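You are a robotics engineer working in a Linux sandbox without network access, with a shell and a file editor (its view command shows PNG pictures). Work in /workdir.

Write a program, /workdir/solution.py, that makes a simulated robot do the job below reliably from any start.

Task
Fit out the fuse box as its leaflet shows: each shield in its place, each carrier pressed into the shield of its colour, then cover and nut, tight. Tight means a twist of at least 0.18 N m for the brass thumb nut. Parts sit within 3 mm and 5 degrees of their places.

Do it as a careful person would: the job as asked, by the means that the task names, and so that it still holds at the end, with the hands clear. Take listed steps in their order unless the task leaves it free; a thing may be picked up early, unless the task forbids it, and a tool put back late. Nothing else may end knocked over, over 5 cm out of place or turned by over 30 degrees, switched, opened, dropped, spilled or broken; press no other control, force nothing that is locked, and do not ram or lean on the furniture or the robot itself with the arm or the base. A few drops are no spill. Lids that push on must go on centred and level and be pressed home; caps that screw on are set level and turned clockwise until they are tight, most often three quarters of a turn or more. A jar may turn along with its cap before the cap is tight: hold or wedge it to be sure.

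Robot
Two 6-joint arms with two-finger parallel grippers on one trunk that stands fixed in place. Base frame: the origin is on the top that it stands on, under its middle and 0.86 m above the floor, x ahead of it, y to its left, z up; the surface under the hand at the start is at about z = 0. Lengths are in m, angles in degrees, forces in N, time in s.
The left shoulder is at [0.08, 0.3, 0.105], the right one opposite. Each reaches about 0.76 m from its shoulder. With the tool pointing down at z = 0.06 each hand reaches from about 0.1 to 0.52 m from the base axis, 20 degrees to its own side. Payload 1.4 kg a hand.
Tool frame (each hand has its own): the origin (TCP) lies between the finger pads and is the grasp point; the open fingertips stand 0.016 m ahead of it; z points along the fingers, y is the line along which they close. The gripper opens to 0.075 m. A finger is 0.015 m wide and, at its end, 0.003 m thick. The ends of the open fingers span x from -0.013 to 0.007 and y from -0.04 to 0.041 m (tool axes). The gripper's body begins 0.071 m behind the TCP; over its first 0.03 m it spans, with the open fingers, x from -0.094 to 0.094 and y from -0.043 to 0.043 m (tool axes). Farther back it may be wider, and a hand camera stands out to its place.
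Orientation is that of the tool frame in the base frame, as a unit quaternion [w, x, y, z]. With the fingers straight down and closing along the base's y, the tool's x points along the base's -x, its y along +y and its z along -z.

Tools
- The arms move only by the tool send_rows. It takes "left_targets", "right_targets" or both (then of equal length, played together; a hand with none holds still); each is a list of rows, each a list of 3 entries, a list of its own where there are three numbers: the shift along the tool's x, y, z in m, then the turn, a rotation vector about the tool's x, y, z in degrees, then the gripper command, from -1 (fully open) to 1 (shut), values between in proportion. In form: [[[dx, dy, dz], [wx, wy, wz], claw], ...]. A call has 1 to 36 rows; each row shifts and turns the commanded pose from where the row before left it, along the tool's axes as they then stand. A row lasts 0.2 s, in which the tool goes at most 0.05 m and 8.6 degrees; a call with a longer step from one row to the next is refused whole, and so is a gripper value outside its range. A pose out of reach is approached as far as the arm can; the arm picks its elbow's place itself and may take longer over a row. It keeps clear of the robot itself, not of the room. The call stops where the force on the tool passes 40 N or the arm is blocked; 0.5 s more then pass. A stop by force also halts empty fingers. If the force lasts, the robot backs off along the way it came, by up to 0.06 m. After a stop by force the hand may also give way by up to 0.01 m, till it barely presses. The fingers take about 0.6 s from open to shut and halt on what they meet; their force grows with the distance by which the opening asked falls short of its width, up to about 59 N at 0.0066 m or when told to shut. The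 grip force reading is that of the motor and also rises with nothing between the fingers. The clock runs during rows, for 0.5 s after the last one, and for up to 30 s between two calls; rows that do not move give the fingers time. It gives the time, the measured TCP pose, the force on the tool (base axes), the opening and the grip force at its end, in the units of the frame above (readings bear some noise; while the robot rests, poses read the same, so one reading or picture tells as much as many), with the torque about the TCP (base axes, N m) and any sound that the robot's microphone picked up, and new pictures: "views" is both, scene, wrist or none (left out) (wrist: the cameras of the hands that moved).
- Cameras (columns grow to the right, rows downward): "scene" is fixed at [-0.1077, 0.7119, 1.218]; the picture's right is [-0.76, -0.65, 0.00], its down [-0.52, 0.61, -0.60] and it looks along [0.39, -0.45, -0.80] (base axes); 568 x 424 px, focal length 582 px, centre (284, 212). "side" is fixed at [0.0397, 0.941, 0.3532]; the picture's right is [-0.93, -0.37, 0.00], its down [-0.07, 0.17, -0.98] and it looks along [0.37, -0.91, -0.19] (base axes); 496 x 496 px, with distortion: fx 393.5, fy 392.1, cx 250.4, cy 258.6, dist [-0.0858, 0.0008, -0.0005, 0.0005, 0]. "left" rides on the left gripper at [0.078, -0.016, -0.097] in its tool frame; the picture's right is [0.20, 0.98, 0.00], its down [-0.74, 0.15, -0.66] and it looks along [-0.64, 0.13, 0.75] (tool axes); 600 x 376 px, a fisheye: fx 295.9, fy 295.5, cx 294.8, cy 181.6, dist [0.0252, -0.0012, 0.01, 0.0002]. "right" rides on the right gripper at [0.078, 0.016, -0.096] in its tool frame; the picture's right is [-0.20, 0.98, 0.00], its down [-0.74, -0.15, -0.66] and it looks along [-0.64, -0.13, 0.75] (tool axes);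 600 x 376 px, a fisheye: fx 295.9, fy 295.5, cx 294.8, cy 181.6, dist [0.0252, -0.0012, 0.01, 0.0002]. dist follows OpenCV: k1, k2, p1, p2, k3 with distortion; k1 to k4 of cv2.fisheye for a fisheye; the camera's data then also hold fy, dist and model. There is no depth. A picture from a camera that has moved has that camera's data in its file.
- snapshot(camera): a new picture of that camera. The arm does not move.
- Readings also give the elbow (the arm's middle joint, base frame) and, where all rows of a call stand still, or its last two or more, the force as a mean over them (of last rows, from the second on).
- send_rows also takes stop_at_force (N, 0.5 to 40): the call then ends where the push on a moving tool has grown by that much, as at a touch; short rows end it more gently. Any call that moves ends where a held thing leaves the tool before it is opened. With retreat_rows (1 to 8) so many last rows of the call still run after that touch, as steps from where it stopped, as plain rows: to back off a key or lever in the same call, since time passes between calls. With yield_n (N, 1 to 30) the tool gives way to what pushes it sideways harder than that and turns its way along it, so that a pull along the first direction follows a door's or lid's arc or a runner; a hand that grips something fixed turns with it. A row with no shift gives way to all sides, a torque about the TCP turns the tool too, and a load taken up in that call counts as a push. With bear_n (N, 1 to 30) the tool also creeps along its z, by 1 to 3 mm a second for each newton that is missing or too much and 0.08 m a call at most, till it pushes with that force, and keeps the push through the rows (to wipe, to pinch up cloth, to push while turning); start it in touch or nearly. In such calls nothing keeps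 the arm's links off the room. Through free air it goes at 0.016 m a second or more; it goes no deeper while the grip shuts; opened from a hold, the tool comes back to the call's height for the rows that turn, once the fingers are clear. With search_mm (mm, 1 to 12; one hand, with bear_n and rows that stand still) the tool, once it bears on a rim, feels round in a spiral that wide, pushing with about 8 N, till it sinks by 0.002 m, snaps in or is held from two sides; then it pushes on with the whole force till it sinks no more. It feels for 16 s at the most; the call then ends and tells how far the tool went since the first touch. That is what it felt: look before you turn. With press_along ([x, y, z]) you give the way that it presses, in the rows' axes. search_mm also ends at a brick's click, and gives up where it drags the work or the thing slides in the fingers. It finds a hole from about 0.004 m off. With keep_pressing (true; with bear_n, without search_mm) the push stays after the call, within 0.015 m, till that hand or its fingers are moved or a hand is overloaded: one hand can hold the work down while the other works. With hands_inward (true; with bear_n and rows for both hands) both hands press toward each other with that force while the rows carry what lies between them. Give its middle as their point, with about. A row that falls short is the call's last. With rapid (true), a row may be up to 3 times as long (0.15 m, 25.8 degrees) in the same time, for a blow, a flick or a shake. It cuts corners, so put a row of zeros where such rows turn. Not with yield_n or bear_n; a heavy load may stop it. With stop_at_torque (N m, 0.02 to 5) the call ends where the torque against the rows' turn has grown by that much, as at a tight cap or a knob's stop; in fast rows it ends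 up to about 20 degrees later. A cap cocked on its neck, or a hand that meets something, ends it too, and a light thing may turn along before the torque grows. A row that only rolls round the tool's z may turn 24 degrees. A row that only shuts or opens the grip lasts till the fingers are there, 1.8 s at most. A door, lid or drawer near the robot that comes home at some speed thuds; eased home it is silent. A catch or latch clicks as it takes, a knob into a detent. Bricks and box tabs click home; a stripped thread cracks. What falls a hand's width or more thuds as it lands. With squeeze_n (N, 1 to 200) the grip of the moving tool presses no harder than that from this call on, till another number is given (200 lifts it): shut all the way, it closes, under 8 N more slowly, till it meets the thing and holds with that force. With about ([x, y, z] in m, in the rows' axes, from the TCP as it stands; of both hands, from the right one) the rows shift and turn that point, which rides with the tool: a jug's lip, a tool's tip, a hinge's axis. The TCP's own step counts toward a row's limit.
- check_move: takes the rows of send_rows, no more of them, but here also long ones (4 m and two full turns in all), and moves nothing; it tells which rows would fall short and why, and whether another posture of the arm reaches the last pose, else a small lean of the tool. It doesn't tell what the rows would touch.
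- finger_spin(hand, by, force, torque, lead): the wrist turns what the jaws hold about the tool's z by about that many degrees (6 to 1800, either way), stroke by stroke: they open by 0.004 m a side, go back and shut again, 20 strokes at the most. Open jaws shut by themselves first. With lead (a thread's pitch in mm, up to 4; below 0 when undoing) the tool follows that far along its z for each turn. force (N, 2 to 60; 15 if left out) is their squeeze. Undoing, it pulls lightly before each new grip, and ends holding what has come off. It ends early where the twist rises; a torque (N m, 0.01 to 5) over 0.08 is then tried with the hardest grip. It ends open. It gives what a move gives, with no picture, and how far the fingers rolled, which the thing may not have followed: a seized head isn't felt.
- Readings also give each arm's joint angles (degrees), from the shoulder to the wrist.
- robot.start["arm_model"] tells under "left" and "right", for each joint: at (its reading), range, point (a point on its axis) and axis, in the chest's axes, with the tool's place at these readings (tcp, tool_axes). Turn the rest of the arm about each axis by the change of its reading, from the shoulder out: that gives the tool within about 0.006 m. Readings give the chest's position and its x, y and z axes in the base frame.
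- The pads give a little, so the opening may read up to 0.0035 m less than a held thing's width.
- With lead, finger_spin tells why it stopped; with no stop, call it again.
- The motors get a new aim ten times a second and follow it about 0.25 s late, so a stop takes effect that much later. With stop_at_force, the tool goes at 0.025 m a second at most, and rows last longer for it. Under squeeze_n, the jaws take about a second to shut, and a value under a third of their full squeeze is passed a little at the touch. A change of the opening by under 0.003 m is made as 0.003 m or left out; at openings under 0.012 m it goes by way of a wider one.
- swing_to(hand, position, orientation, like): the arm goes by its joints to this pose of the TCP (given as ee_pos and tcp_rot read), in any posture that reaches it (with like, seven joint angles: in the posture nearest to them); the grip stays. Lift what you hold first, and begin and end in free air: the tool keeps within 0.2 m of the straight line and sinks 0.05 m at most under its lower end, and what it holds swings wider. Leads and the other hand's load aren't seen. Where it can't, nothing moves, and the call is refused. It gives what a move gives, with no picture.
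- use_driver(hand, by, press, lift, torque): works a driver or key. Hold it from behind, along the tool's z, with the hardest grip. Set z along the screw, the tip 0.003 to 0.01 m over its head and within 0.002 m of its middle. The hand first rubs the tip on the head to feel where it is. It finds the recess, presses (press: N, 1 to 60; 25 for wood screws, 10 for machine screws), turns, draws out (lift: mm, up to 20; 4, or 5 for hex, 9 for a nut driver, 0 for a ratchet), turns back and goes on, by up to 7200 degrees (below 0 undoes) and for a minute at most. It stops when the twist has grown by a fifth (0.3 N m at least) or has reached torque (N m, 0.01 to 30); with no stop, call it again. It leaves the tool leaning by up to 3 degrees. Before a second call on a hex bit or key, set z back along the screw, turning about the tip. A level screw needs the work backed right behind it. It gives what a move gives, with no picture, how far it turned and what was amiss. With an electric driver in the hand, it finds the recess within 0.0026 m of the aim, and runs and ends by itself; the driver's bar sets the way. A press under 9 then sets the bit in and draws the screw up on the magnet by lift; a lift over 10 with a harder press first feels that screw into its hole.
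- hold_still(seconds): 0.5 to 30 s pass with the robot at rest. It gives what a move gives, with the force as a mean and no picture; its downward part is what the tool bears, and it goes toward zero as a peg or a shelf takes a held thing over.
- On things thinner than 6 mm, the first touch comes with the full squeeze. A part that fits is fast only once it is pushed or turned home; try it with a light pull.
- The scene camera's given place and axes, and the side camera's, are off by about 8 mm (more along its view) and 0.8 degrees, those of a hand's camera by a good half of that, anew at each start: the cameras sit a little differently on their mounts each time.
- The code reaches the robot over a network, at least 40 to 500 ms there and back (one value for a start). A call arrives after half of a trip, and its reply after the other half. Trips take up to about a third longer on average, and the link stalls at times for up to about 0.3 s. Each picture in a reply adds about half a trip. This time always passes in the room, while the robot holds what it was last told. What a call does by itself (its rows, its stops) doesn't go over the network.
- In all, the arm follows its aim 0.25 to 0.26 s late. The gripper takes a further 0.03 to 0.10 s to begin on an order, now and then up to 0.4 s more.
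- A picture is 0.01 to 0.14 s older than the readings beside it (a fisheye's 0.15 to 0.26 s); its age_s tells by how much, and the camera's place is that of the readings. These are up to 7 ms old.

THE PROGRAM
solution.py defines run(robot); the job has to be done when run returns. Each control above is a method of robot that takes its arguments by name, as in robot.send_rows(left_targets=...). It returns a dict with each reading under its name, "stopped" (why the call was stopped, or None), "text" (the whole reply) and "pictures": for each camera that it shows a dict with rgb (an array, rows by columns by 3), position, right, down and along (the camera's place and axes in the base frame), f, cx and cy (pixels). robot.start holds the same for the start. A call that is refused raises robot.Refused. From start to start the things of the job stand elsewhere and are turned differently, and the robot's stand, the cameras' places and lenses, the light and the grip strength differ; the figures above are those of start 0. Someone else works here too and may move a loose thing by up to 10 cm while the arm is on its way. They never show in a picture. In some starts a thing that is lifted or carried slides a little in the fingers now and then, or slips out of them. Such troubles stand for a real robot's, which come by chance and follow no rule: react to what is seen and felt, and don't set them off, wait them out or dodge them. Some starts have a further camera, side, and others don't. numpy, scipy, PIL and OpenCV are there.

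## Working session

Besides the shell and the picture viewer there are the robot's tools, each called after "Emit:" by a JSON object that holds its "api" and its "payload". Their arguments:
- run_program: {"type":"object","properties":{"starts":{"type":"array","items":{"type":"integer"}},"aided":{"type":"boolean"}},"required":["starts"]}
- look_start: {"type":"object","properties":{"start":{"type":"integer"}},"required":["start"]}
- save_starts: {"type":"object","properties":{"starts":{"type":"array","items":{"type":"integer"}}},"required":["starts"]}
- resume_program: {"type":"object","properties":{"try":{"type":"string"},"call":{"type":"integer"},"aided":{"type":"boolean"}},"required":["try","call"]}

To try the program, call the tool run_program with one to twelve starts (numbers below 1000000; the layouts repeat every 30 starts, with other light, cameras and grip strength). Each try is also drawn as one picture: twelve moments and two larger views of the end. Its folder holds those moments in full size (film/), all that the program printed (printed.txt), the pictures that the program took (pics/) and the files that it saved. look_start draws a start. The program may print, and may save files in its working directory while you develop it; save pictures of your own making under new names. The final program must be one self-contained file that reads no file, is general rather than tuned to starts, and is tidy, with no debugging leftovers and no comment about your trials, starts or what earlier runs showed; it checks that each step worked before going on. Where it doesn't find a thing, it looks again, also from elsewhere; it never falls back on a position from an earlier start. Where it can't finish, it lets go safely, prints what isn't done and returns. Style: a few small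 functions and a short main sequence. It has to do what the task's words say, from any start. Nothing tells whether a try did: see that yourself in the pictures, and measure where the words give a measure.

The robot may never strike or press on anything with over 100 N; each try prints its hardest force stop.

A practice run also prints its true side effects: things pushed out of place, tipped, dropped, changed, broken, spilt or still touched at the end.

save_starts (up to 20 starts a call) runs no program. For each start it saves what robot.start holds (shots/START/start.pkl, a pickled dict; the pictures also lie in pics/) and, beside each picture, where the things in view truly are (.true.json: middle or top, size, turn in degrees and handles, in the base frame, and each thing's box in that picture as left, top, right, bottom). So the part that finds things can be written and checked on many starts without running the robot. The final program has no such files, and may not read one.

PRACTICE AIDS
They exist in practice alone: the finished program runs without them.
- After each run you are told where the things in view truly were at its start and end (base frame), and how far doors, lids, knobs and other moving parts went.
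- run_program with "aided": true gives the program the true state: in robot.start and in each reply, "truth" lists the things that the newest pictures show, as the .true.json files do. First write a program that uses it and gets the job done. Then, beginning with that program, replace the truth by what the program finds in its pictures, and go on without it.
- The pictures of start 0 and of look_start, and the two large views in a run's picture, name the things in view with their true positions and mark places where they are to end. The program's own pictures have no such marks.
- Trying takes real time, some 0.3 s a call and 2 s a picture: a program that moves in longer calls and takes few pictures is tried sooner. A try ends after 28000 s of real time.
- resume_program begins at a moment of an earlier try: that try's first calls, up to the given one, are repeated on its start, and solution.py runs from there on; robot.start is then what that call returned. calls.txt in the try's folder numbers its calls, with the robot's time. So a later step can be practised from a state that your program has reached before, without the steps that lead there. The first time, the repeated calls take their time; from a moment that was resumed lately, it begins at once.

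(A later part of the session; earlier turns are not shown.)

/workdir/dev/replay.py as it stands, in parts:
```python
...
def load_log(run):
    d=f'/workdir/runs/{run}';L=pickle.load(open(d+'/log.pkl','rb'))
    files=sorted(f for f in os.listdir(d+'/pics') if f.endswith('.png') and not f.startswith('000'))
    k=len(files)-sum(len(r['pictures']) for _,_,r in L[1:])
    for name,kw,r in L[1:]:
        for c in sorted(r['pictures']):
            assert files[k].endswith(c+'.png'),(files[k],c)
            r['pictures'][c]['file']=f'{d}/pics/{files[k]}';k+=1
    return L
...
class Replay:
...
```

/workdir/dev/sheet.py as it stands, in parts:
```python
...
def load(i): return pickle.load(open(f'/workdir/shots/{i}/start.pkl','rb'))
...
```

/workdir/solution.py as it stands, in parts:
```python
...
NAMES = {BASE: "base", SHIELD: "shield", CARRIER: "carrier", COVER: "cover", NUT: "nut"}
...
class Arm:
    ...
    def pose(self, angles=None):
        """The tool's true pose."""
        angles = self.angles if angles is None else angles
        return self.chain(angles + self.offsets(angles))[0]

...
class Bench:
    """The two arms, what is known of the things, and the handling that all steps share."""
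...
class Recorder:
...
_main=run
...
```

```bash
cd /workdir/runs; grep -h PLACED 024_start*/notes.txt | grep shield | python3 -c "
import sys,re,numpy as np
np.set_printoptions(precision=1,suppress=True,linewidth=200)
A=[]
for l in sys.stdin:
    v=re.findall(r'\[([-\d. ]+)\]',l)
    if len(v)==3: A.append([float(x) for x in (v[1]+' '+v[2]).split()])
A=np.array(A);print(len(A));print(A.mean(0),A.std(0));print(A[(abs(A[:,2])>1.5)|(A[:,8]>0.5)|(abs(A[:,3:5]).max(1)>2.2)])
"; for s in 120 121 123 124 125 127 129 131 133 139 142 149; do echo -n "$s: "; grep -E "  rel " 024_start$s/notes.txt | head -12 | awk 'NR%2==0' | python3 -c "
import sys,re,numpy as np
for l in sys.stdin:
    v=re.findall(r'\[([-\d. ]+)\]',l)
    if len(v)==3:
        a,b=[np.array(x.split(),float) for x in v[1:]];print('(%4.1f %4.1f %4.1f %4.1f)'%(*(a[:3]-b[:3]),a[5]-b[3]),end=' ')
print()"; done
```

```text
70
[-0.4  0.3 -0.5  0.1  0.9 -0.1 -0.2  0.2  0.  -0.   0.4] [0.6 0.3 0.5 0.5 1.3 0.4 0.7 0.6 0.  0.4 1.9]
[[-2.5  0.7  1.1  0.1  7.4  0.  -2.3  0.5  0.   0.   9. ]
 [-1.7  0.7  0.9  0.5  7.   0.5 -1.2  0.6  0.   0.   9. ]
 [-1.2  0.5  0.8  0.9  3.  -1.6 -3.8  0.4  0.   1.  10. ]
 [ 1.1 -0.  -1.8  0.1 -0.7 -1.1  0.1  0.7  0.  -1.   0. ]]
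120: ( 0.0 -0.6 -1.0 -0.0) ( 0.8  0.1 -1.1 -0.1) ( 0.9 -0.4  2.3  0.1) ( 0.0  0.0 -1.1 -0.1) ( 1.1  0.3 -1.6 -0.0) ( 0.6  0.4 -1.6 -0.2) 
121: ( 0.9  0.0 -0.9  0.3) ( 0.8  0.0 -0.8 -0.0) ( 0.7  0.2 -1.5  0.1) (-0.1 -0.3 -0.3  0.3) ( 0.8  0.0 -1.3 -0.0) ( 0.0  0.4 -0.4  0.1) 
123: ( 1.3  0.5  0.3 -0.2) ( 1.2  0.9 -0.5 -0.1) ( 1.0  0.8  0.0 -0.2) ( 1.9  0.0 -1.0  0.1) ( 1.0  0.1 -1.1  0.0) (-0.5 -0.1 -0.3 -0.1) 
124: ( 0.5 -0.2 -0.9  0.1) ( 0.8  0.2 -0.6 -0.1) ( 0.5  0.7 -0.2  0.2) ( 0.5  0.1  0.0 -0.2) ( 0.0  0.9 -0.3  1.1) (-0.1  1.5 -1.6  1.0) 
125: ( 1.2  0.7 -0.5 -1.1) ( 1.3  0.6 -0.9 -0.8) ( 0.6  0.5 -0.7  0.0) (-0.4  0.7 -1.2  0.0) ( 0.3  0.2 -0.2  0.2) ( 0.3  0.0 -1.2  0.2) 
127: ( 0.4 -0.7 -0.9 -0.1) ( 0.7  0.2 -0.9 -0.0) ( 1.0 -0.5 -1.6  0.0) ( 0.8 -0.5 -1.0 -0.0) ( 1.4  0.3 -1.5 -0.1) (-0.5 -0.2 -0.6  0.3) 
129: ( 1.0  0.9 -0.4 -0.8) ( 1.2  0.3 -0.6 -0.0) ( 0.8  0.5 -0.2  0.1) ( 3.5  0.5 -1.7  0.1) 
131: ( 0.0  0.4 -0.8 -0.8) ( 0.4  0.9 -0.5 -0.2) ( 0.2  0.9 -0.7  0.1) ( 1.2  0.7 -0.9  0.0) ( 1.0  0.9 -1.4  0.0) ( 0.2  0.6 -0.9  0.1) 
133: ( 0.7  0.4 -0.7  0.0) ( 0.6  0.6 -1.1 -0.3) ( 1.2  0.4 -0.7  0.0) ( 1.3 -0.2 -0.7  0.0) ( 1.0 -0.4 -1.2 -0.2) ( 0.3  0.3 -1.3  0.2) 
139: ( 0.4  1.2 -1.2 -0.0) ( 0.1  0.7 -1.7 -0.1) ( 0.2  0.7 -1.4  0.2) (-1.3  0.2 -0.4  0.1) ( 1.3  0.4 -1.1  0.1) (-1.3 -0.1 -0.5  0.1) 
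142: ( 0.9  0.9 -1.6  0.0) ( 0.2  0.7 -0.4 -0.1) ( 0.5  0.3 -0.9  0.3) ( 1.2  0.9 -0.2  0.2) ( 1.3  0.1 -1.4  0.0) ( 0.0  1.3 -0.7  0.1) 
149: ( 0.5 -1.3 -1.3  0.0) ( 0.7 -1.3 -1.7  0.2) ( 1.2 -0.9 -1.4  1.0) ( 0.8 -0.5 -1.1  0.7) ( 0.9 -0.5 -0.6  0.9) ( 0.0  0.5 -1.8  1.1) 
```

```bash
cd /workdir/runs; grep -v "gap" 024_start129/notes.txt | sed -n '/PLACED white shield/,/find blue/p' | cut -c1-150 | head -34; ls 024_start129/v1[0-4]*.jpg | tr '\n' ' '
```

```text
[105] PLACED white shield [-0.   0.  -0.9 -0.1  0.8  0. ] TRUE [-0.5 -0.3  0.   0.   0. ]
[105] take blue shield left tilt 12 [415.4 -53.    4. ]
[107]     blue shield 0.60 78 [-0.4 -1.3  0.4 -0.1  0.  -0.7]
[110]     blue shield 0.55 74 [-0.4  0.4  0.6  0.1  0.   0.6]
[114]    width 45.6
[118]     held blue shield 0.40 61 [ 4.9  0.1 -2.   0.  -5.3 -0. ]
[118]     base 0.69 154 [-0.2  0.1 -0.4 -0.4 -0.3  0.1]
[118]    rel [ 3.8 -0.4 19.9 -0.3 -5.1  0.3] TRUE [-0.9 -0.  22.   1.   0. ]
[121]     held blue shield 0.35 61 [-0.3  0.1 -0.1 -0.   1.1  0. ]
[121]     base 0.67 149 [-0.2 -0.6  0.6  0.1 -0.1 -0.2]
[121]    rel [-0.5 -0.1 11.3 -0.4  1.3  0.1] TRUE [-4.  -0.6 13.   0.   5. ]
[125]    down [-0.  -0.3 -0.1  0.2 -0.1 -0.1] [-0.5 -0.8  6. ] []
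[129]     blue shield 0.52 39 [-1.3  1.6  0.9  0.5  3.  -1.3]
[129]     base 0.71 189 [-0.2  0.6 -0.1 -0.2 -0.1  0.2]
[129] PLACED blue shield [-1.2  0.5  0.8  0.9  3.  -1.6] TRUE [-3.8  0.4  0.   1.  10. ]
[129] AMISS the blue shield does not sit in its place
[129] take blue shield left tilt 0 [301.4 120.8  37.9]
[131]     blue shield 0.41 44 [ 0.3 -0.7 -0.  -0.   0.   1.4]
[134]     blue shield 0.29 43 [-0.7  0.5 -0.2 -0.   0.   2.7]
[134] AMISS the blue shield is not where it should be
[136] find blue shield left []
024_start129/v105.jpg 024_start129/v107.jpg 024_start129/v110.jpg 024_start129/v118.jpg 024_start129/v121.jpg 024_start129/v129.jpg 024_start129/v131.jpg 024_start129/v134.jpg 
```

```bash
cd /workdir/runs/024_start129; python3 - <<'E'
import cv2,numpy as np
ims=[cv2.imread(f)[130:520,380:900] for f in ('v110.jpg','v118.jpg','v121.jpg','v129.jpg')]
cv2.imwrite('/workdir/dev/t.png',np.vstack([np.hstack(ims[:2]),np.hstack(ims[2:])]))
E
```

```text
(no output)
```

View /workdir/dev/t.png

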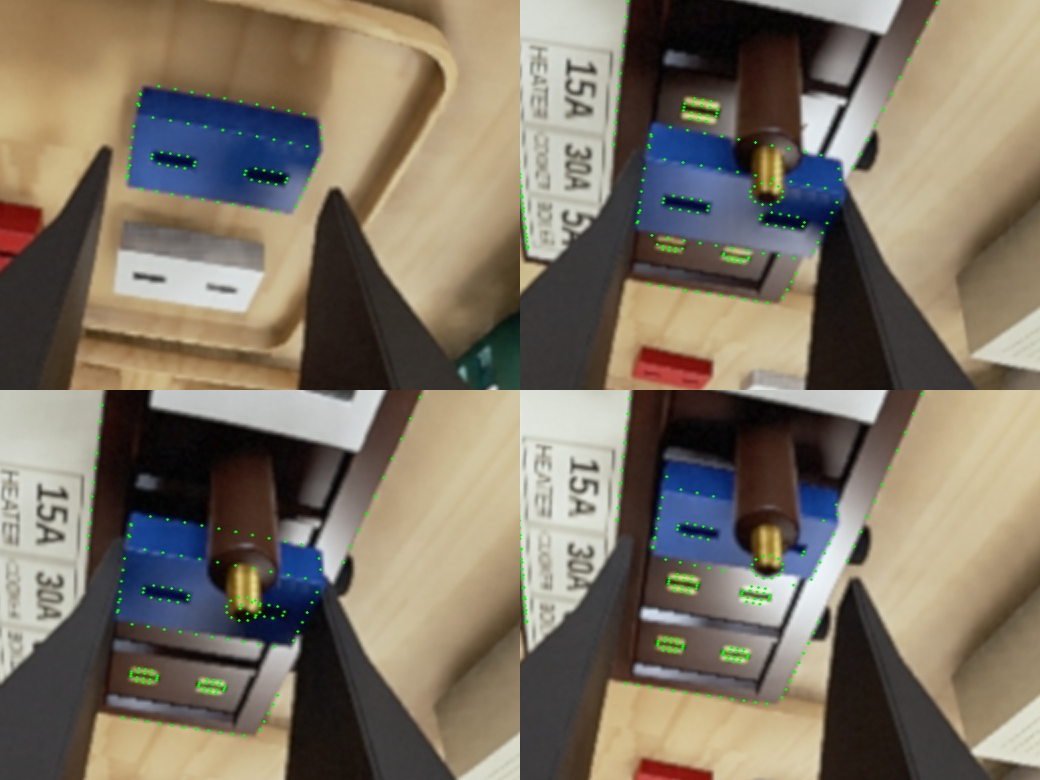

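```bash
cd /workdir/runs; python3 - <<'E'
import re,glob,numpy as np,collections
np.set_printoptions(precision=1,suppress=True,linewidth=200)
sc=collections.defaultdict(list)
for f in sorted(glob.glob('024_*/notes.txt')):
    ls=[l for l in open(f) if 'gap' not in l]
    for i,l in enumerate(ls):
        m=re.match(r'\[(\d+)\]\s+held (.*?) ([\d.]+) (\d+) \[(.*)\]',l)
        if m:
            d=np.array(m[5].split(),float);sc[m[2]].append(float(m[3]))
            if abs(d[[0,2]]).max()>1.8 or abs(d[4])>2: print(f[9:12],l.strip(),'|',ls[i+2].strip()[:110] if i+2<len(ls) else '')
for k,v in sc.items(): print(k,len(v),np.percentile(v,[0,10,50,90])*100)
E
```

```text
120 [46]     held red shield 0.49 1 [ 1.9 -0.   0.4 -0.   0.1 -0. ] | [46]    rel [ 1.9  0.  22.5  0.5  0.1  0.3] TRUE [ 1.8  0.  24.   0.   0. ]
124 [285]     held yellow carrier 0.48 1 [ 1.8 -0.1 -1.9 -0.  -0.   0. ] | [285]    rel [ 0.  -1.2 29.9  0.4  0.1 -0.4] TRUE [-0.5 -1.5 29.   0.   0. ]
129 [46]     held red shield 0.44 1 [ 2.2  0.   1.5 -0.   0.3  0. ] | [46]    rel [ 1.6 -1.2 24.4 -0.2  0.3 -0.1] TRUE [ 0.8 -1.6 25.   1.   1. ]
129 [118]     held blue shield 0.40 61 [ 4.9  0.1 -2.   0.  -5.3 -0. ] | [118]    rel [ 3.8 -0.4 19.9 -0.3 -5.1  0.3] TRUE [-0.9 -0.  22.   1.   0. ]
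131 [100]     held white shield 0.57 61 [2.1 0.2 2.4 0.  0.6 0. ] | [100]    rel [ 2.4 -1.8 25.6  0.4  0.7  0.1] TRUE [ 1.4 -2.8 27.  -0.   1. ]
131 [193]     held white shield 0.58 61 [ 1.9  0.1  2.2 -0.  -0.3  0. ] | [193]    rel [ 1.6  1.2 25.6  0.2 -0.3 -0.3] TRUE [ 0.4  0.5 27.  -0.   1. ]
131 [267]     held yellow carrier 0.51 1 [-2.2  0.1 -1.3 -0.1 -0.1 -0.1] | [267]    rel [-4.9 -0.7 27.8  0.3 -0.   0.3] TRUE [-4.5 -1.8 28.  -0.   0. ]
131 [414]     held blue carrier 0.51 1 [-2.   0.2 -0.9 -0.1 -0.2 -0. ] | [414]    rel [-2.8 -0.8 31.7  0.1 -0.1  0. ] TRUE [-1.5 -0.6 32.  -0.   0. ]
133 [118]     held blue shield 0.39 61 [ 1.6  0.1  1.9 -0.  -0.4 -0. ] | [118]    rel [ 0.1 -0.3 23.7  0.3  0.   0.1] TRUE [-0.7  0.  25.  -0.   0. ]
133 [166]     held white shield 0.57 61 [ 2.4  0.1  2.5 -0.  -0.6  0. ] | [166]    rel [ 0.6 -1.8 22.3  0.7 -0.  -0.2] TRUE [-0.5 -1.6 23.  -0.   1. ]
139 [46]     held red shield 0.43 1 [ 2.1 -0.1  1.2 -0.   0.3  0. ] | [46]    rel [-0.3 -2.2 24.8  0.1  0.7 -0.2] TRUE [-0.4 -3.1 26.   0.   1. ]
142 [142]     held red shield 0.51 1 [ 1.9 -0.   1.7 -0.   0.5  0. ] | [142]    rel [ 1.9  0.2 22.9  1.1  1.   0.3] TRUE [ 1.2 -0.1 24.  -0.   1. ]
142 [212]     held white carrier 0.57 1 [-1.6  0.  -2.6 -0.   1.5 -0. ] | [212]    rel [-3.3 -1.  26.7 -0.   1.5  0.8] TRUE [-3.6 -2.2 26.  -0.   2. ]
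142 [287]     held yellow carrier 0.53 1 [ 3.2  0.  -2.1 -0.   0.   0. ] | [287]    rel [ 4.5  1.  29.3  0.3  0.3  0.2] TRUE [ 4.8  1.8 28.  -0.   0. ]
red shield 46 [32. 41. 45. 50.]
yellow shield 26 [45.  51.5 59.  63.5]
white shield 48 [48.  56.  59.  62.3]
blue shield 24 [33.  35.3 41.  48.1]
white carrier 33 [44.  47.2 52.  55.8]
yellow carrier 20 [47.  48.  52.5 56.1]
red carrier 40 [44.  47.9 52.  57. ]
blue carrier 20 [47.  50.8 53.  57.1]
cover 21 [57. 58. 60. 63.]
nut 9 [51.  51.  54.  58.8]
```

```bash
cd /workdir/runs; grep -v "gap" 024_start142/notes.txt | sed -n '/state carriers/,$p' | cut -c1-170 | head -50; echo; grep -v "gap" 024_start131/notes.txt | tail -52 | cut -c1-190 | head -32
```

```text
[484] state carriers after call 484
[486]     base 0.72 122 [-0.4 -1.2 -0.7  0.1 -0.  -0. ]
[486] take cover left tilt 0 [467.2 141.5   0. ]
[488]     cover 0.79 95 [-2.2  0.6 -0.7 -0.2  0.2 -0. ]
[491]     cover 0.79 96 [ 0.3  0.5  0.1 -0.  -0.1  0. ]
[495]    width 58.9
[498] STOPPED left stopped in row 5 (left hand): the held thing left the tool; the commanded pose is now the measured o 40.9 [ 1.2 -1.4 -0.1]
[498] AMISS the cover is no longer in the left hand
[500] find cover left [array([496.4, 132.1,  -1.7])]
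[502]     base 0.67 121 [-5.9  0.1 -0.4  0.2  0.  -0. ]
[502] take cover left tilt 6 [496.4 132.1  -1.7]
[504]     cover 0.67 94 [-0.1  0.5 -0.  -0.2  0.2 -0.1]
[507]     cover 0.70 96 [ 0.1  0.1  1.   0.  -0.   0. ]
[511]    width 58.9
[515]     held cover 0.57 1 [ 0.9 -0.1 -0.8 -0.   1.   0.1]
[515]     base 0.87 51 [-0.   0.5 -0.  -0.1 -0.1  0.2]
[515]    rel [ 1.2  1.3 54.8  0.6  1.  -0.1] TRUE [-3.   0.4 53.  -0.   1. ]
[518]     held cover 0.58 1 [-0.1 -0.1  0.2  0.   0.1  0.1]
[518]     base 0.89 49 [ 0.  -0.2  0.  -0.  -0.   0.1]
[518]    rel [-0.7 -0.8 45.8 -0.2  0.2 -0.1] TRUE [-5.9 -0.8 45.  -0.   1. ]
[521]    down [ 0.2 -0.8 35.1 -0.   0.  -0.3] [ 1.   0.1 -0.6] []
[522]    down [ 0.2 -0.5 27.9  0.2 -0.2  0. ] [ 0.6 -0.8 -0.2] []
[523]    down [ 0.4  0.1 23.5  0.3 -0.2  0.1] [-0.1  0.1 -1.4] []
[524]    down [ 0.6  0.1 19.9  0.1 -0.2  0. ] [-0.4  0.4 -1.2] []
[525]    down [ 0.2 -0.2 15.4  0.  -0.1  0. ] [-0.5  0.6 -0.5] []
[526]    down [ 0.2 -0.4 12.2 -0.1  0.   0. ] [ 0.1 -0.2 -1.9] []
[527]    down [-0.2  0.   8.2  0.3 -0.2  0.2] [-1.3 -0.4 21.6] []
[527] AMISS the cover is caught on an edge
[531]     held cover 0.60 1 [-0.2 -0.1  0.4  0.  -0.1 -0.1]
[531]     base 0.83 51 [-0.  -0.2  0.  -0.  -0.  -0.2]
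[531]    rel [-1.  -0.1 56.9 -0.1 -0.   0.1] TRUE [-6.   0.2 57.  -0.   0. ]
[534]     held cover 0.61 1 [-0.  -0.1  0.1  0.  -0.  -0.1]
[534]     base 0.89 49 [-0.  -0.5  0.  -0.   0.  -0.1]
[534]    rel [ 0.7  0.3 46.1 -0.1 -0.1 -0. ] TRUE [-5.   0.3 46.  -0.   0. ]
[537]    down [ 1.1  0.2 34.5  0.3  0.1 -0.2] [ 0.3 -0.3 -0.6] []
[538]    down [-0.3 -0.8 28.3 -0.1  0.1 -0. ] [ 1.2 -0.9 -0.6] []
[539]    down [-1.  -0.4 22.2  0.2  0.   0.2] [ 0.7 -0.4 -0.5] []
[540]    down [ 0.   0.8 20.4  0.3 -0.1  0.2] [-0.5  0.  -0.9] []
[541]    down [-0.3 -0.2 15.1  0.2  0.   0.2] [ 1.6 -0.4 -1.6] []
[542]    down [-0.4 -0.3 11.  -0.4 -0.1 -0. ] [-0.6  0.1 -0.8] []
[543]    down [ 0.6 -0.4  8.6  0.2 -0.5 -0.2] [ 0.7  0.5 21.5] []
[543] AMISS the cover is caught on an edge
[547]     held cover 0.61 1 [ 0.1 -0.1 -0.  -0.  -0.1 -0.1]
[547]     base 0.84 49 [ 0.   0.3 -0.   0.   0.  -0.1]
[547]    rel [ 0.2 -0.9 54.9 -0.2 -0.2 -0.2] TRUE [-4.9 -0.7 55.  -0.   0. ]
[550]     held cover 0.61 1 [-0.1 -0.1  0.1  0.   0.  -0.1]
[550]     base 0.88 50 [-0.   0.2 -0.  -0.   0.   0.2]
[550]    rel [-0.3 -0.5 47.6 -0.2  0.1 -0.3] TRUE [-4.9 -0.7 47.  -0.   0. ]
[553]    down [-0.1  0.1 34.6  0.1 -0.1  0. ] [ 0.  -0.8 -1.1] []
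[554]    down [-0.5 -0.6 27.9  0.1 -0.1  0. ] [-1.  -0.5 -1. ] []

[525]     white carrier 0.56 55 [ 1.1  0.3 -1.   0.1 -0.1 -0.1]
[529]    width 43.3
[530] STOPPED left stopped in row 12 (left hand): the force on the tool changed by as much as was asked; the commanded  43.3 [ 1.7 -2.6 10.3]
[530]    pushed [ -1.7  -1.  -11.4   0.7  -0.7  -1.2] [ 1.7 -2.6 10.3] None
[531] STOPPED left stopped in row 17 (left hand): the force on the tool passed its limit at 41 N (the readings are from 43.0 [-0.5 -0.4 11. ]
[531]    pushed [ -1.4   0.  -13.2   2.5  -1.6  -1.1] [-0.5 -0.4 11. ] None
[535]     white carrier 0.21 59 [ 0.  -0.2  1.6  0.   0.   0.3]
[535] PLACED white carrier [ 0.  -0.2 -5.4  0.   0.   0.3] TRUE [ 0.5 -0.5 -9.  -0.   2. ]
[535] AMISS the white carrier is not home
[535] take white carrier left tilt 0 [324.9  44.2  34.2]
[537]     white carrier 0.53 54 [-3.1 -0.2 -4.3 -0.1  0.  -0.8]
[540]     white carrier 0.55 54 [ 1.  -0.  -0.8  0.1  0.  -0.7]
[544]    width 43.3
[545] STOPPED left stopped in row 12 (left hand): the force on the tool changed by as much as was asked; the commanded  43.3 [ 2.8 -3.3 10.3]
[545]    pushed [ -2.8  -0.1 -11.5   0.6  -0.5  -1. ] [ 2.8 -3.3 10.3] None
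[546] STOPPED left stopped in row 18 (left hand): the force on the tool passed its limit at 44 N (the readings are from 43.0 [-1.2 -1.5 11.9]
[546]    pushed [ -2.6   1.1 -13.6   2.5  -1.6  -0.7] [-1.2 -1.5 11.9] None
[550]     white carrier 0.23 58 [-0.4  0.1  1.2 -0.2 -0.3  0.2]
[550] PLACED white carrier [-0.4  0.1 -5.8 -0.2 -0.3  0.2] TRUE [ 0.5 -0.5 -9.  -0.   2. ]
[550] AMISS the white carrier is not home
[550] take white carrier left tilt 0 [325.3  44.6  33.8]
[552]     white carrier 0.48 54 [-2.9 -0.4 -4.4 -0.1  0.1 -0.8]
[555]     white carrier 0.60 54 [ 1.   0.4 -0.9  0.1 -0.1 -0.2]
[559]    width 43.2
[560] STOPPED left stopped in row 16 (left hand): the force on the tool changed by as much as was asked; the commanded  43.0 [-0.8 -1.9 13.2]
[560]    pushed [ -3.    0.7 -13.3   1.4  -0.9  -0.7] [-0.8 -1.9 13.2] None
[561] STOPPED left stopped in row 14 (left hand): the force on the tool passed its limit at 43 N (the readings are from 43.0 [-0.5 -1.6 14.5]
[561]    pushed [ -3.    1.4 -13.6   2.7  -1.6  -0.6] [-0.5 -1.6 14.5] None
[565]     white carrier 0.24 58 [-0.1 -0.5  1.3  0.2  0.   0.2]
[565] PLACED white carrier [-0.1 -0.5 -5.7  0.2  0.   0.2] TRUE [ 0.5 -0.5 -9.  -0.   2. ]
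[565] AMISS the white carrier is not home
[565] take white carrier left tilt 0 [324.6  44.3  33.9]
```

```bash
cd /workdir/runs; grep -v "gap" 024_start139/notes.txt | sed -n '/state carriers/,$p' | grep -v STOPPED | cut -c1-170 | head -90;  grep -E "stroke|pull|  set" 024_start124/notes.txt | cut -c1-150 | sed -n '1,4p;15,30p';  grep -E "stroke|pull|  set" 024_start125/notes.txt | cut -c1-150| sed -n '1,4p;15,30p'
```

```text
[468] state carriers after call 468
[470]     base 0.74 118 [-2.1  1.2 -0.8  0.6 -0.6  0.1]
[470] take cover left tilt 0 [382.2 135.8   0. ]
[472]     cover 0.83 96 [ 0.4  0.1 -0.1 -0.1 -0.2 -0. ]
[475]     cover 0.74 95 [ 0.5 -0.5  0.   0.   0.1 -0.1]
[479]    width 58.9
[483]     held cover 0.62 1 [ 0.  -0.2  0.5  0.   0.   0.1]
[483]     base 0.92 49 [ 0.   1.1 -0.1 -0.1  0.8 -0.2]
[483]    rel [ 1.9 -1.3 55.8 -0.2 -0.   0.1] TRUE [ 3.4 -1.7 54.   0.   0. ]
[486]     held cover 0.61 1 [-0.  -0.2  0.   0.   0.   0.1]
[486]     base 0.89 49 [ 0.   0.2 -0.  -0.   0.  -0. ]
[486]    rel [ 0.5 -0.7 46.2 -0.1 -0.2  0. ] TRUE [ 2.5 -1.6 45.   0.   0. ]
[489]    down [-0.2  0.1 33.9  0.  -0.3  0. ] [-0.5 -0.8 -0.7] []
[490]    down [ 0.5  0.4 28.  -0.   0.4 -0.1] [ 0.5  0.7 -1.1] []
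[491]    down [-0.5  0.6 22.2 -0.   0.4  0.1] [ 0.  -1.1  0.5] []
[492]    down [ 0.   0.4 18.8  0.3  0.1 -0.2] [ 1.6 -1.3 -1.2] []
[493]    down [-0.4 -0.6 15.5  0.1  0.1 -0.2] [ 1.  -1.  -0.7] []
[494]    down [ 0.7  0.3 12.7  0.3 -0.1 -0.2] [ 0.3  0.3 -1.4] []
[495]    down [-0.4 -0.2  3.7  0.1  0.1 -0.1] [-0.8 -0.3 -1.4] []
[496]    down [-0.1 -0.2  0.7  0.1  0.1 -0.1] [ 1.5 -3.   6.1] []
[500]     cover 0.64 81 [ 1.1 -0.5 -0.1  0.1 -0.5 -0.2]
[500]     base 0.74 93 [ 0.2 -1.7 -0.1 -0.5 -0.6 -0.1]
[500] PLACED cover [ 0.8  1.   0.8  0.8  0.2 -0.2] TRUE [1.7 0.5 0.  0.  0. ]
[500] state cover after call 500
[503] find nut right []
[505] find nut right []
[507] find nut right []
[509] find nut right [array([ 138.5, -255.4,    3.4])]
[509] take nut right tilt 15 [ 138.5 -255.4    3.4]
[511]     nut 0.62 38 [0.4 2.3 0.9 0.  0.  0. ]
[514]     nut 0.63 38 [ 0.5 -0.1  0.7  0.  -0.   0. ]
[518]    width 24.2
[522]     held nut 0.58 1 [-0.1 -0.   0.9  0.   0.1 -0. ]
[528] take nut left tilt 0 [194.1 -58.1   6.2]
[531]     nut 0.63 38 [-1.6  2.2  0.9  0.  -0.1 -0. ]
[534]     nut 0.61 38 [-0.8 -0.3  0.8 -0.   0.1  0. ]
[538]    width 24.2
[542]     held nut 0.51 1 [-0.2 -0.1  0.1 -0.  -0.2 -0. ]
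[542]     base 0.82 107 [0.3 0.9 0.1 0.5 0.3 0.1]
[542]    rel [-0.8 -1.7 26.1  0.   0.  -0.1] TRUE [ 0.3 -2.4 25.5  0.   1. ]
[545]     held nut 0.54 1 [ 0.  -0.1  0.1 -0.  -0.1  0. ]
[545]     base 0.80 104 [0.2 0.4 0.1 0.  0.  0.1]
[545]    rel [-0.9 -0.7 15.8 -0.1 -0.  -0.2] TRUE [ 0.5 -1.4 15.5  0.   0. ]
[550]    set [-0.6  0.4  6.9 -0.1  0.4  0.1] [ 0.  -1.3  1. ]
[552]    pull 2.7795657751713634 [  1.2   2.6 -12.1]
[556]    strokes 135 -45
[559]     nut 0.52 36 [ 0.6 -0.2 -1.7  0.1  0.3 -0. ]
[561]    stroke [ 0.5 -0.2  4.8] False False [-0.14, -0.14, 0.05] None TRUE [  0.6  -0.4   5.5 139.    0. ]
[565]     nut 0.59 37 [ 0.1  0.   0.7 -0.  -0.1  0. ]
[567]    stroke [ 0.6 -0.2  5.5] False False [0.03, 0.12, 0.05] None TRUE [  0.6  -0.4   5.5 -41.    0. ]
[571]     nut 0.55 38 [ 0.4 -0.6 -0.8  0.   0.1 -0. ]
[573]    stroke [ 1.  -0.8  4.6] False False [0.03, -0.01, 0.08] None TRUE [  0.6  -0.4   4.5 138.    0. ]
[577]     nut 0.56 38 [ 0.3 -0.1 -0.  -0.1 -0.   0. ]
[579]    stroke [ 1.2 -0.8  4.6] False False [0.18, 0.09, 0.04] None TRUE [  0.6  -0.4   4.5 -43.    0. ]
[583]     nut 0.57 38 [ 0.   0.2 -0.7 -0.  -0.1 -0. ]
[585]    stroke [ 1.3 -0.7  3.9] False False [-0.13, 0.05, 0.04] None TRUE [  0.6  -0.4   3.5 137.    0. ]
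[589]     nut 0.57 38 [ 0.1 -0.3 -0.4  0.   0.1  0. ]
[591]    stroke [ 1.3 -1.   3.5] False False [-0.13, 0.04, 0.01] None TRUE [  0.6  -0.4   3.5 -42.    0. ]
[595]     nut 0.58 37 [-0.1  0.  -0.3 -0.1 -0.1  0. ]
[597]    stroke [ 1.2 -0.9  3.3] False False [-0.14, -0.17, 0.03] None TRUE [  0.6  -0.4   2.5 138.    0. ]
[601]     nut 0.54 38 [ 0.1  0.7 -0.2 -0.1  0.   0. ]
[603]    stroke [ 1.3 -0.2  3.1] False False [-0.14, -0.08, 0.04] None TRUE [  0.6  -0.4   2.5 -42.    0. ]
[607]     nut 0.58 38 [-0.1 -0.3 -1.1  0.1 -0.   0. ]
[609]    stroke [ 1.3 -0.5  2. ] False False [0.18, 0.06, 0.03] None TRUE [  0.6  -0.4   1.5 138.    0. ]
[613]     nut 0.55 38 [-0.2  0.   0.1 -0.  -0.   0. ]
[615]    stroke [ 1.1 -0.5  2.1] False False [0.07, 0.21, 0.04] None TRUE [  0.6  -0.4   1.5 -42.    0. ]
[619]     nut 0.61 38 [-0.   0.1 -0.8  0.   0.   0. ]
[621]    stroke [ 1.1 -0.4  1.3] False False [0.06, 0.21, 0.04] None TRUE [  0.6  -0.4   0.5 137.    0. ]
[625]     nut 0.64 38 [-0.1  0.1 -0.5 -0.   0.   0. ]
[627]    stroke [ 1.  -0.4  0.9] False False [-0.02, 0.06, 0.1] None TRUE [  0.6  -0.4   0.5 -16.    0. ]
[631]     nut 0.58 38 [ 0.   0.  -0.3 -0.  -0.   0. ]
[633]    stroke [ 1.  -0.4  0.6] False False [-0.01, 0.09, 0.12] None TRUE [  0.6  -0.4   0.5 -17.    0. ]
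[637]     nut 0.58 38 [ 0.1 -0.1 -0.2 -0.   0.   0. ]
[639]    stroke [ 1.1 -0.5  0.3] False False [0.05, 0.04, 0.1] None TRUE [  0.6  -0.4   0.5 -18.    0. ]
[643]     nut 0.59 38 [-0.  -0.  -0.2  0.  -0.  -0. ]
[645]    stroke [ 1.1 -0.5  0.2] False False [-0.01, -0.05, 0.14] None TRUE [  0.6  -0.4   0.5 -18.    0. ]
[649]     nut 0.53 38 [ 0.  -0.1  0.4  0.   0.   0. ]
[651]    stroke [ 1.1 -0.6  0.5] False False [-0.03, -0.03, 0.15] None TRUE [  0.6  -0.4   0.5 -18.    0. ]
[655]     nut 0.60 38 [ 0.   0.1  0.  -0.  -0.   0. ]
[657]    stroke [ 1.2 -0.5  0.6] False False [-0.05, 0.04, 0.15] None TRUE [  0.6  -0.4   0.5 -19.    0. ]
[661]     nut 0.57 38 [ 0.  -0.5 -0.2  0.1  0.  -0. ]
[663]    stroke [ 1.2 -1.   0.4] False False [0.0, -0.07, 0.17] None TRUE [  0.6  -0.4   0.5 -19.    0. ]
[556]    set [-0.5 -0.3  6.8  0.3 -0.2 -0.2] [ 1.3 -2.7  1.8]
[558]    pull 1.8214567797786287 [ -0.6   2.5 -12.8]
[562]    strokes 135 -45
[567]    stroke [0.8 0.3 5.8] False False [-0.1, -0.01, 0.05] None TRUE [ -0.7  -0.4   5.5 142.    0. ]
[633]    stroke [ 1.9 -0.8  1.2] True False [0.07, 0.03, -0.02] None TRUE [ -0.7  -0.4   0.5 -11.    0. ]
[640]    stroke [ 2.3 -0.7  0.5] True True [-0.04, -0.05, 0.02] None TRUE [ -0.7  -0.4   0.5 -11.    0. ]
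[556]    set [-0.2 -0.   6.1  0.  -0.  -0.1] [0.3 0.4 0.4]
[558]    pull 2.5672241134135163 [  0.9   1.7 -14.3]
[562]    strokes 135 -45
[567]    stroke [ 1.2 -0.9  4.3] False False [0.19, 0.14, 0.01] None TRUE [ -0.1  -0.4   5.5 139.    0. ]
[633]    stroke [ 2.1 -1.3  0.5] True False [-0.02, 0.05, -0.15] None TRUE [ -0.1  -0.4   0.5 -16.    0. ]
[640]    stroke [ 2.1 -1.6  0.2] True True [0.21, -0.03, -0.02] None TRUE [ -0.1  -0.4   0.5 -18.    0. ]
```

```bash
cd /workdir/runs; grep -v "gap" 024_start131/notes.txt | grep -v STOPPED | awk -F'[][]' '$2>=455 && $2<=521' | cut -c1-170; python3 - <<'E'
import cv2,numpy as np
ims=[cv2.imread(f)[0:640,240:1000] for f in ('024_start142/v486.jpg','024_start142/v502.jpg','024_start131/v525.jpg','024_start131/v535.jpg')]
cv2.imwrite('/workdir/dev/t.png',cv2.resize(np.vstack([np.hstack(ims[:2]),np.hstack(ims[2:])]),None,fx=0.85,fy=0.85,interpolation=cv2.INTER_AREA))
E
```

```text
[455]     white carrier 0.71 72 [-1.2 -0.2  0.2 -0.  -0.  -0.1]
[459]    width 43.0
[463]     held white carrier 0.54 1 [ 0.8  0.1  0.1 -0.1 -0.3 -0. ]
[463]     white shield 0.80 63 [ 0.4 -0.1 -0.3 -0.1 -0.1 -0. ]
[463]    rel [ 1.4 -0.5 30.9 -0.1 -0.3  0.1] TRUE [ 2.5 -0.4 31.  -0.   1. ]
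[466]     held white carrier 0.56 1 [ 0.3  0.1  0.3 -0.1  0.  -0. ]
[466]     white shield 0.68 47 [-0.3  0.1  0.2  0.1 -0.   0.1]
[466]    rel [ 0.5  0.3 17.9 -0.3  0.  -0.2] TRUE [ 1.4  0.5 17.  -0.   1. ]
[469]    down [-1.2  0.6  4.4 -0.1  0.3 -0.1] [-0.2  0.7  2.4] []
[473] take white carrier left tilt 0 [325.1  44.2  37.7]
[476]     white carrier 0.63 72 [-0.9  1.8  1.3  0.1 -0.   0.4]
[479]     white carrier 0.63 72 [-0.6  0.2  0.3 -0.   0.  -0.1]
[483]    width 43.0
[484]    pushed [ -1.4   0.6 -13.5   1.1  -0.8   0.5] [-1.1  0.6  6.8] snap
[488]     white carrier 0.20 58 [-0.1  0.3  0.3 -0.4  0.   0.1]
[488] AMISS the white carrier is not where it should be
[490] find white carrier left [array([326.4,  46.2,  26.2])]
[490] take white carrier left tilt 0 [326.4  46.2  26.2]
[492]     white carrier 0.60 55 [ 0.9 -0.7  1.1  0.   0.1 -0.1]
[495]     white carrier 0.60 55 [ 0.2 -0.5  0.  -0.  -0.1 -0.2]
[499]    width 43.2
[500]    pushed [ -1.9   0.9 -14.    1.2  -0.8   0.2] [ 0.4 -1.  12.2] None
[501]    pushed [ -1.9   1.2 -14.2   2.2  -1.6   0.2] [-0.2 -1.4 15.6] None
[505]     white carrier 0.22 58 [ 0.1 -0.2  0.6 -0.1  0.   0.2]
[505] PLACED white carrier [ 0.1 -0.2 -6.4 -0.1  0.   0.2] TRUE [ 0.5 -0.5 -9.  -0.   2. ]
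[505] AMISS the white carrier is not home
[505] take white carrier left tilt 0 [325.   44.2  33.3]
[507]     white carrier 0.53 56 [-2.6 -0.2 -4.2 -0.   0.1 -0.7]
[510]     white carrier 0.56 54 [ 0.6  0.5 -0.9  0.1 -0.  -0.1]
[514]    width 43.5
[515]    pushed [ -2.5   0.4 -12.6   0.8  -0.7  -0.4] [ 3.7 -3.5 10.7] None
[516]    pushed [ -2.6   1.2 -13.4   2.2  -1.7  -0.5] [-1.3 -1.4 14.1] None
[520]     white carrier 0.22 58 [-0.1 -0.2  1.5  0.1 -0.   0.1]
[520] PLACED white carrier [-0.1 -0.2 -5.5  0.1 -0.   0.1] TRUE [ 0.5 -0.5 -9.  -0.   2. ]
[520] AMISS the white carrier is not home
[520] take white carrier left tilt 0 [325.   44.4  34.2]
```

View /workdir/dev/t.png

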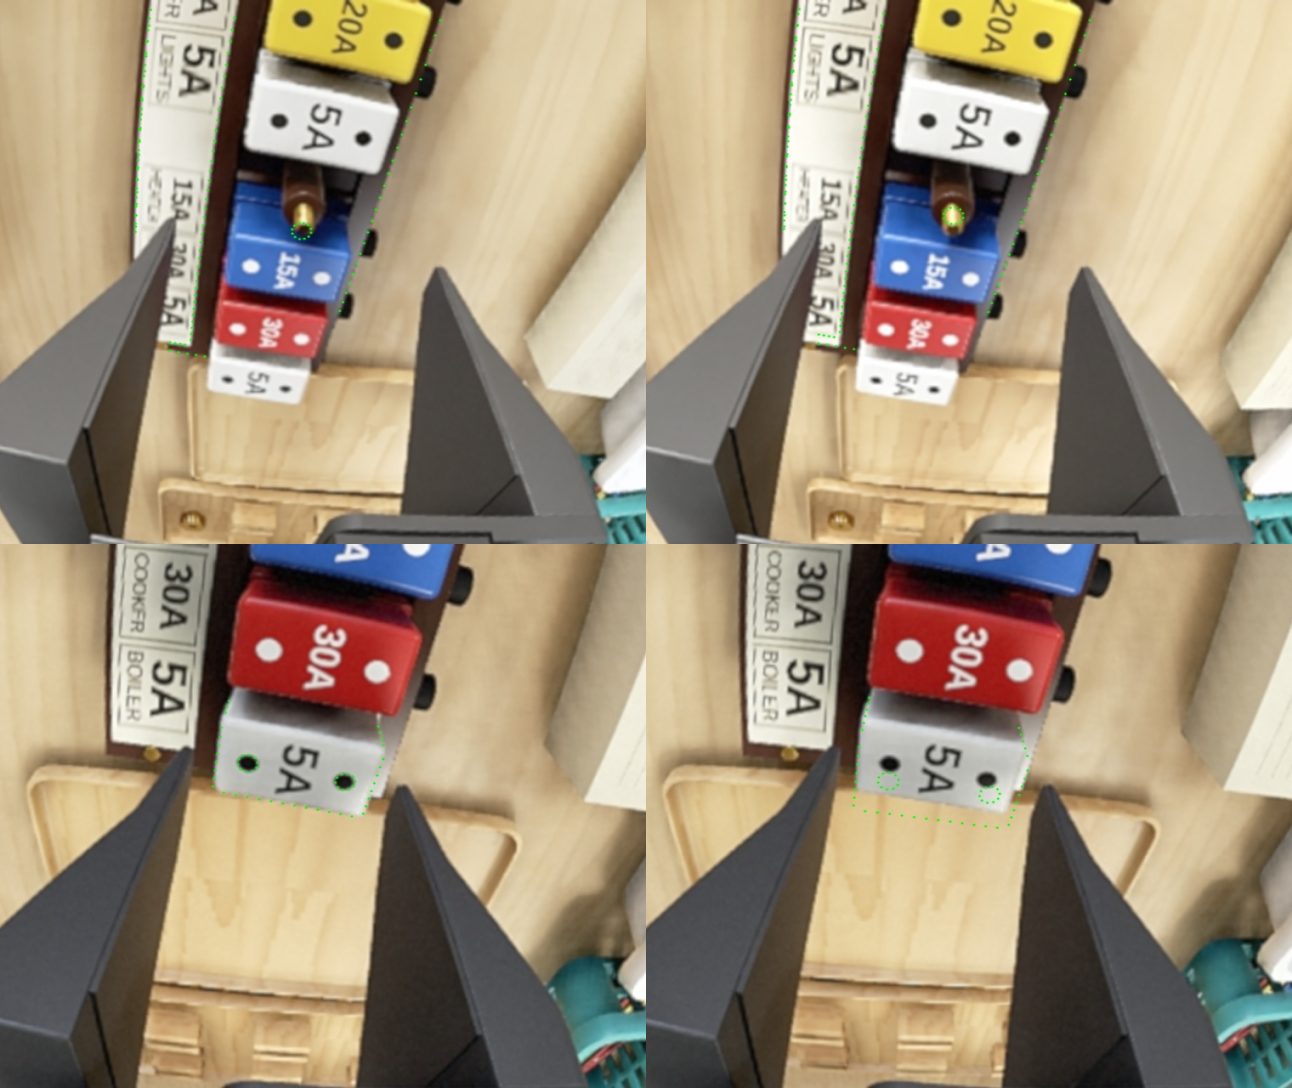

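```bash
cd /workdir/dev; cat > jumps.py <<'E'
import pickle,sys,glob,numpy as np
np.set_printoptions(precision=0,suppress=True,linewidth=200)
for f in sorted(glob.glob(f'/workdir/runs/{sys.argv[1]}*/log.pkl')):
    L=pickle.load(open(f,'rb'));last={};out=[]
    for i,(n,k,r) in enumerate(L):
        if 'left the tool' in (r.get('stopped') or ''): out.append(f'  [{i}] LEFT THE TOOL')
        if r.get('heard') and 'snap' not in str(r['heard']): out.append(f'  [{i}] heard {r["heard"]}')
        if 'left_ee_pos' not in r: continue
        hands=[np.array(r[s+'_ee_pos'])*1000 for s in ('left','right')]
        cur={}
        for t in r.get('truth',[]):
            if 'fuse' in t['name'] or 'nut' in t['name'] or 'tray' in t['name']: cur.setdefault(t['name'],[]).append((np.array(t['centre'])*1000,t.get('yaw',0),t.get('tilt',0)))
        for name,ps in cur.items():
            old=last.setdefault(name,[])
            for p,yaw,tilt in ps:
                d=min([np.linalg.norm(p-q) for q in old],default=0)
                h=min(np.linalg.norm(p-x) for x in hands)
                if d>6 and h>45 and p[2]<(20 if 'shield' in name else 35 if 'carrier' in name or 'cover' in name else 50) and i>0: out.append(f'  [{i}] {name} -> {p} yaw {yaw} tilt {tilt} jump {d:.0f} hand {h:.0f}')
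                if d>1 or not old: old.append(p)
    print(f.split('/')[3],*out,sep='\n' if out else '')
E
python3 jumps.py 02[24]
```

```text
022_start1
022_start19
  [7] fuse box base -> [259. 131.  44.] yaw -87.0 tilt 0 jump 61 hand 100
022_start3
022_start4
024_start120
024_start121
  [106] blue fuse shield -> [271.   9.  10.] yaw -89.0 tilt 0 jump 83 hand 89
  [107] blue fuse shield -> [263.  10.  10.] yaw -89.0 tilt 0 jump 8 hand 96
024_start123
024_start124
024_start125
024_start127
024_start129
024_start131
  [58] yellow fuse shield -> [ 259. -117.   10.] yaw -91.0 tilt 0 jump 59 hand 69
024_start133
024_start139
024_start142
  [498] LEFT THE TOOL
  [498] fuse box cover -> [496. 126.  23.] yaw -87.0 tilt 0 jump 30 hand 136
024_start149
```

```bash
cd /workdir/dev; cat > record.py <<'E'
# record.py RUN : replays a run with its own program and keeps the inputs of every look / refit
import sys,importlib.util,pickle,os,numpy as np
from replay import *
run=sys.argv[1]
spec=importlib.util.spec_from_file_location('m',f'/workdir/runs/{run}/solution.py');m=importlib.util.module_from_spec(spec);spec.loader.exec_module(m)
R=Replay(run);m.REC=m.Recorder(R);out=[]
m.show=lambda *a:None;m.save_state=lambda *a:None
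def note(*a):
    if a[0].strip() in('rel','PLACED','down','pushed'): out[-1].setdefault('notes',[]).append((a[0].strip(),*[x if isinstance(x,(str,np.ndarray)) else str(x) for x in a[1:]]))
m.note=note
look,refit,lu=m.Bench.look,m.Bench.refit,m.Bench.line_up
def desc(t): return (m.NAMES[t.shape],t.colour,t.pose.copy())
def look2(s,arm):
    d=dict(run=run,side=arm.side,things=[desc(t) for t in s.things],load=s.things.index(arm.load) if arm.load else None,grasp=arm.grasp,refits=[]);out.append(d)
    v=look(s,arm)
    while len(m.REC.log)>3: m.REC.log[-3][2].pop('pictures',None);break
    d.update(call=R.k,pic=R.L[R.k][2]['pictures'][arm.side],cam=v.pose,tool=arm.pose(),width=arm.width,held=arm.load.pose.copy() if arm.load else None,truth=R.L[R.k][2].get('truth'))
    return v
def refit2(s,view,thing,doubt,span=0,least=0.4):
    e=dict(thing=s.things.index(thing),guess=thing.pose.copy(),doubt=doubt,span=span,least=least);out[-1]['refits'].append(e)
    try: refit(s,view,thing,doubt,span,least)
    finally: e['result']=thing.pose.copy()
m.Bench.look,m.Bench.refit=look2,refit2
try: m._main(m.REC)
except Exception as e: print(run,'ended',repr(e)[:100])
os.makedirs('data',exist_ok=True);pickle.dump([d for d in out if 'call' in d],open(f'data/{run}.pkl','wb'));print(run,len(out),R.k,len(R.L))
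E
(ls ../runs | grep ^024 | xargs -P 2 -n 1 python3 record.py 2>&1 | grep -v "Trying\|Not done\|Stopped" | cut -c1-150); grep -h pushed ../runs/02[24]*/notes.txt | awk '{print $NF}' | sort | uniq -c; grep -B8 "yellow carrier is not where" ../runs/024_start139/notes.txt | cut -c1-150
```

```text
024_start121 ended End('log ended')
024_start121 35 214 214
024_start120 56 237 238
024_start123 33 222 223
The fuse box is fitted out.
024_start124 111 645 646
024_start125 ended End("call 520: send_rows ['right_targets', 'views'] in the log, send_rows ['right_targets'] now")
024_start125 93 520 645
024_start127 ended End('log ended')
024_start127 32 193 193
While withdrawing: the left hand finds no way to [249. 222. 329.].
024_start131 90 500 597
024_start133 33 222 223
024_start129 55 212 213
024_start139 120 665 666
024_start142 108 634 635
024_start149 33 222 223
     14 None
     35 snap
[246]       gap [-0.2 -0.1  0.5]
[246]    down [-0.   0.2  2.5 -0.  -0.  -0.1] [1.5 3.  1.2] []
[247]       gap [ 0.6 -0.7 -0.1]
[250] take yellow carrier left tilt 0 [210.   47.8  30.9]
[253]     yellow carrier 0.59 63 [-2.9  1.5 -2.2 -0.1 -0.  -0.2]
[254]       gap [ 1.  -0.1  0.4]
[255]       gap [-0.1 -0.1 -0.7]
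[256]     yellow carrier 0.37 72 [-2.3 -0.7  1.5  0.   0.2  0.8]
[256] AMISS the yellow carrier is not where it should be
```

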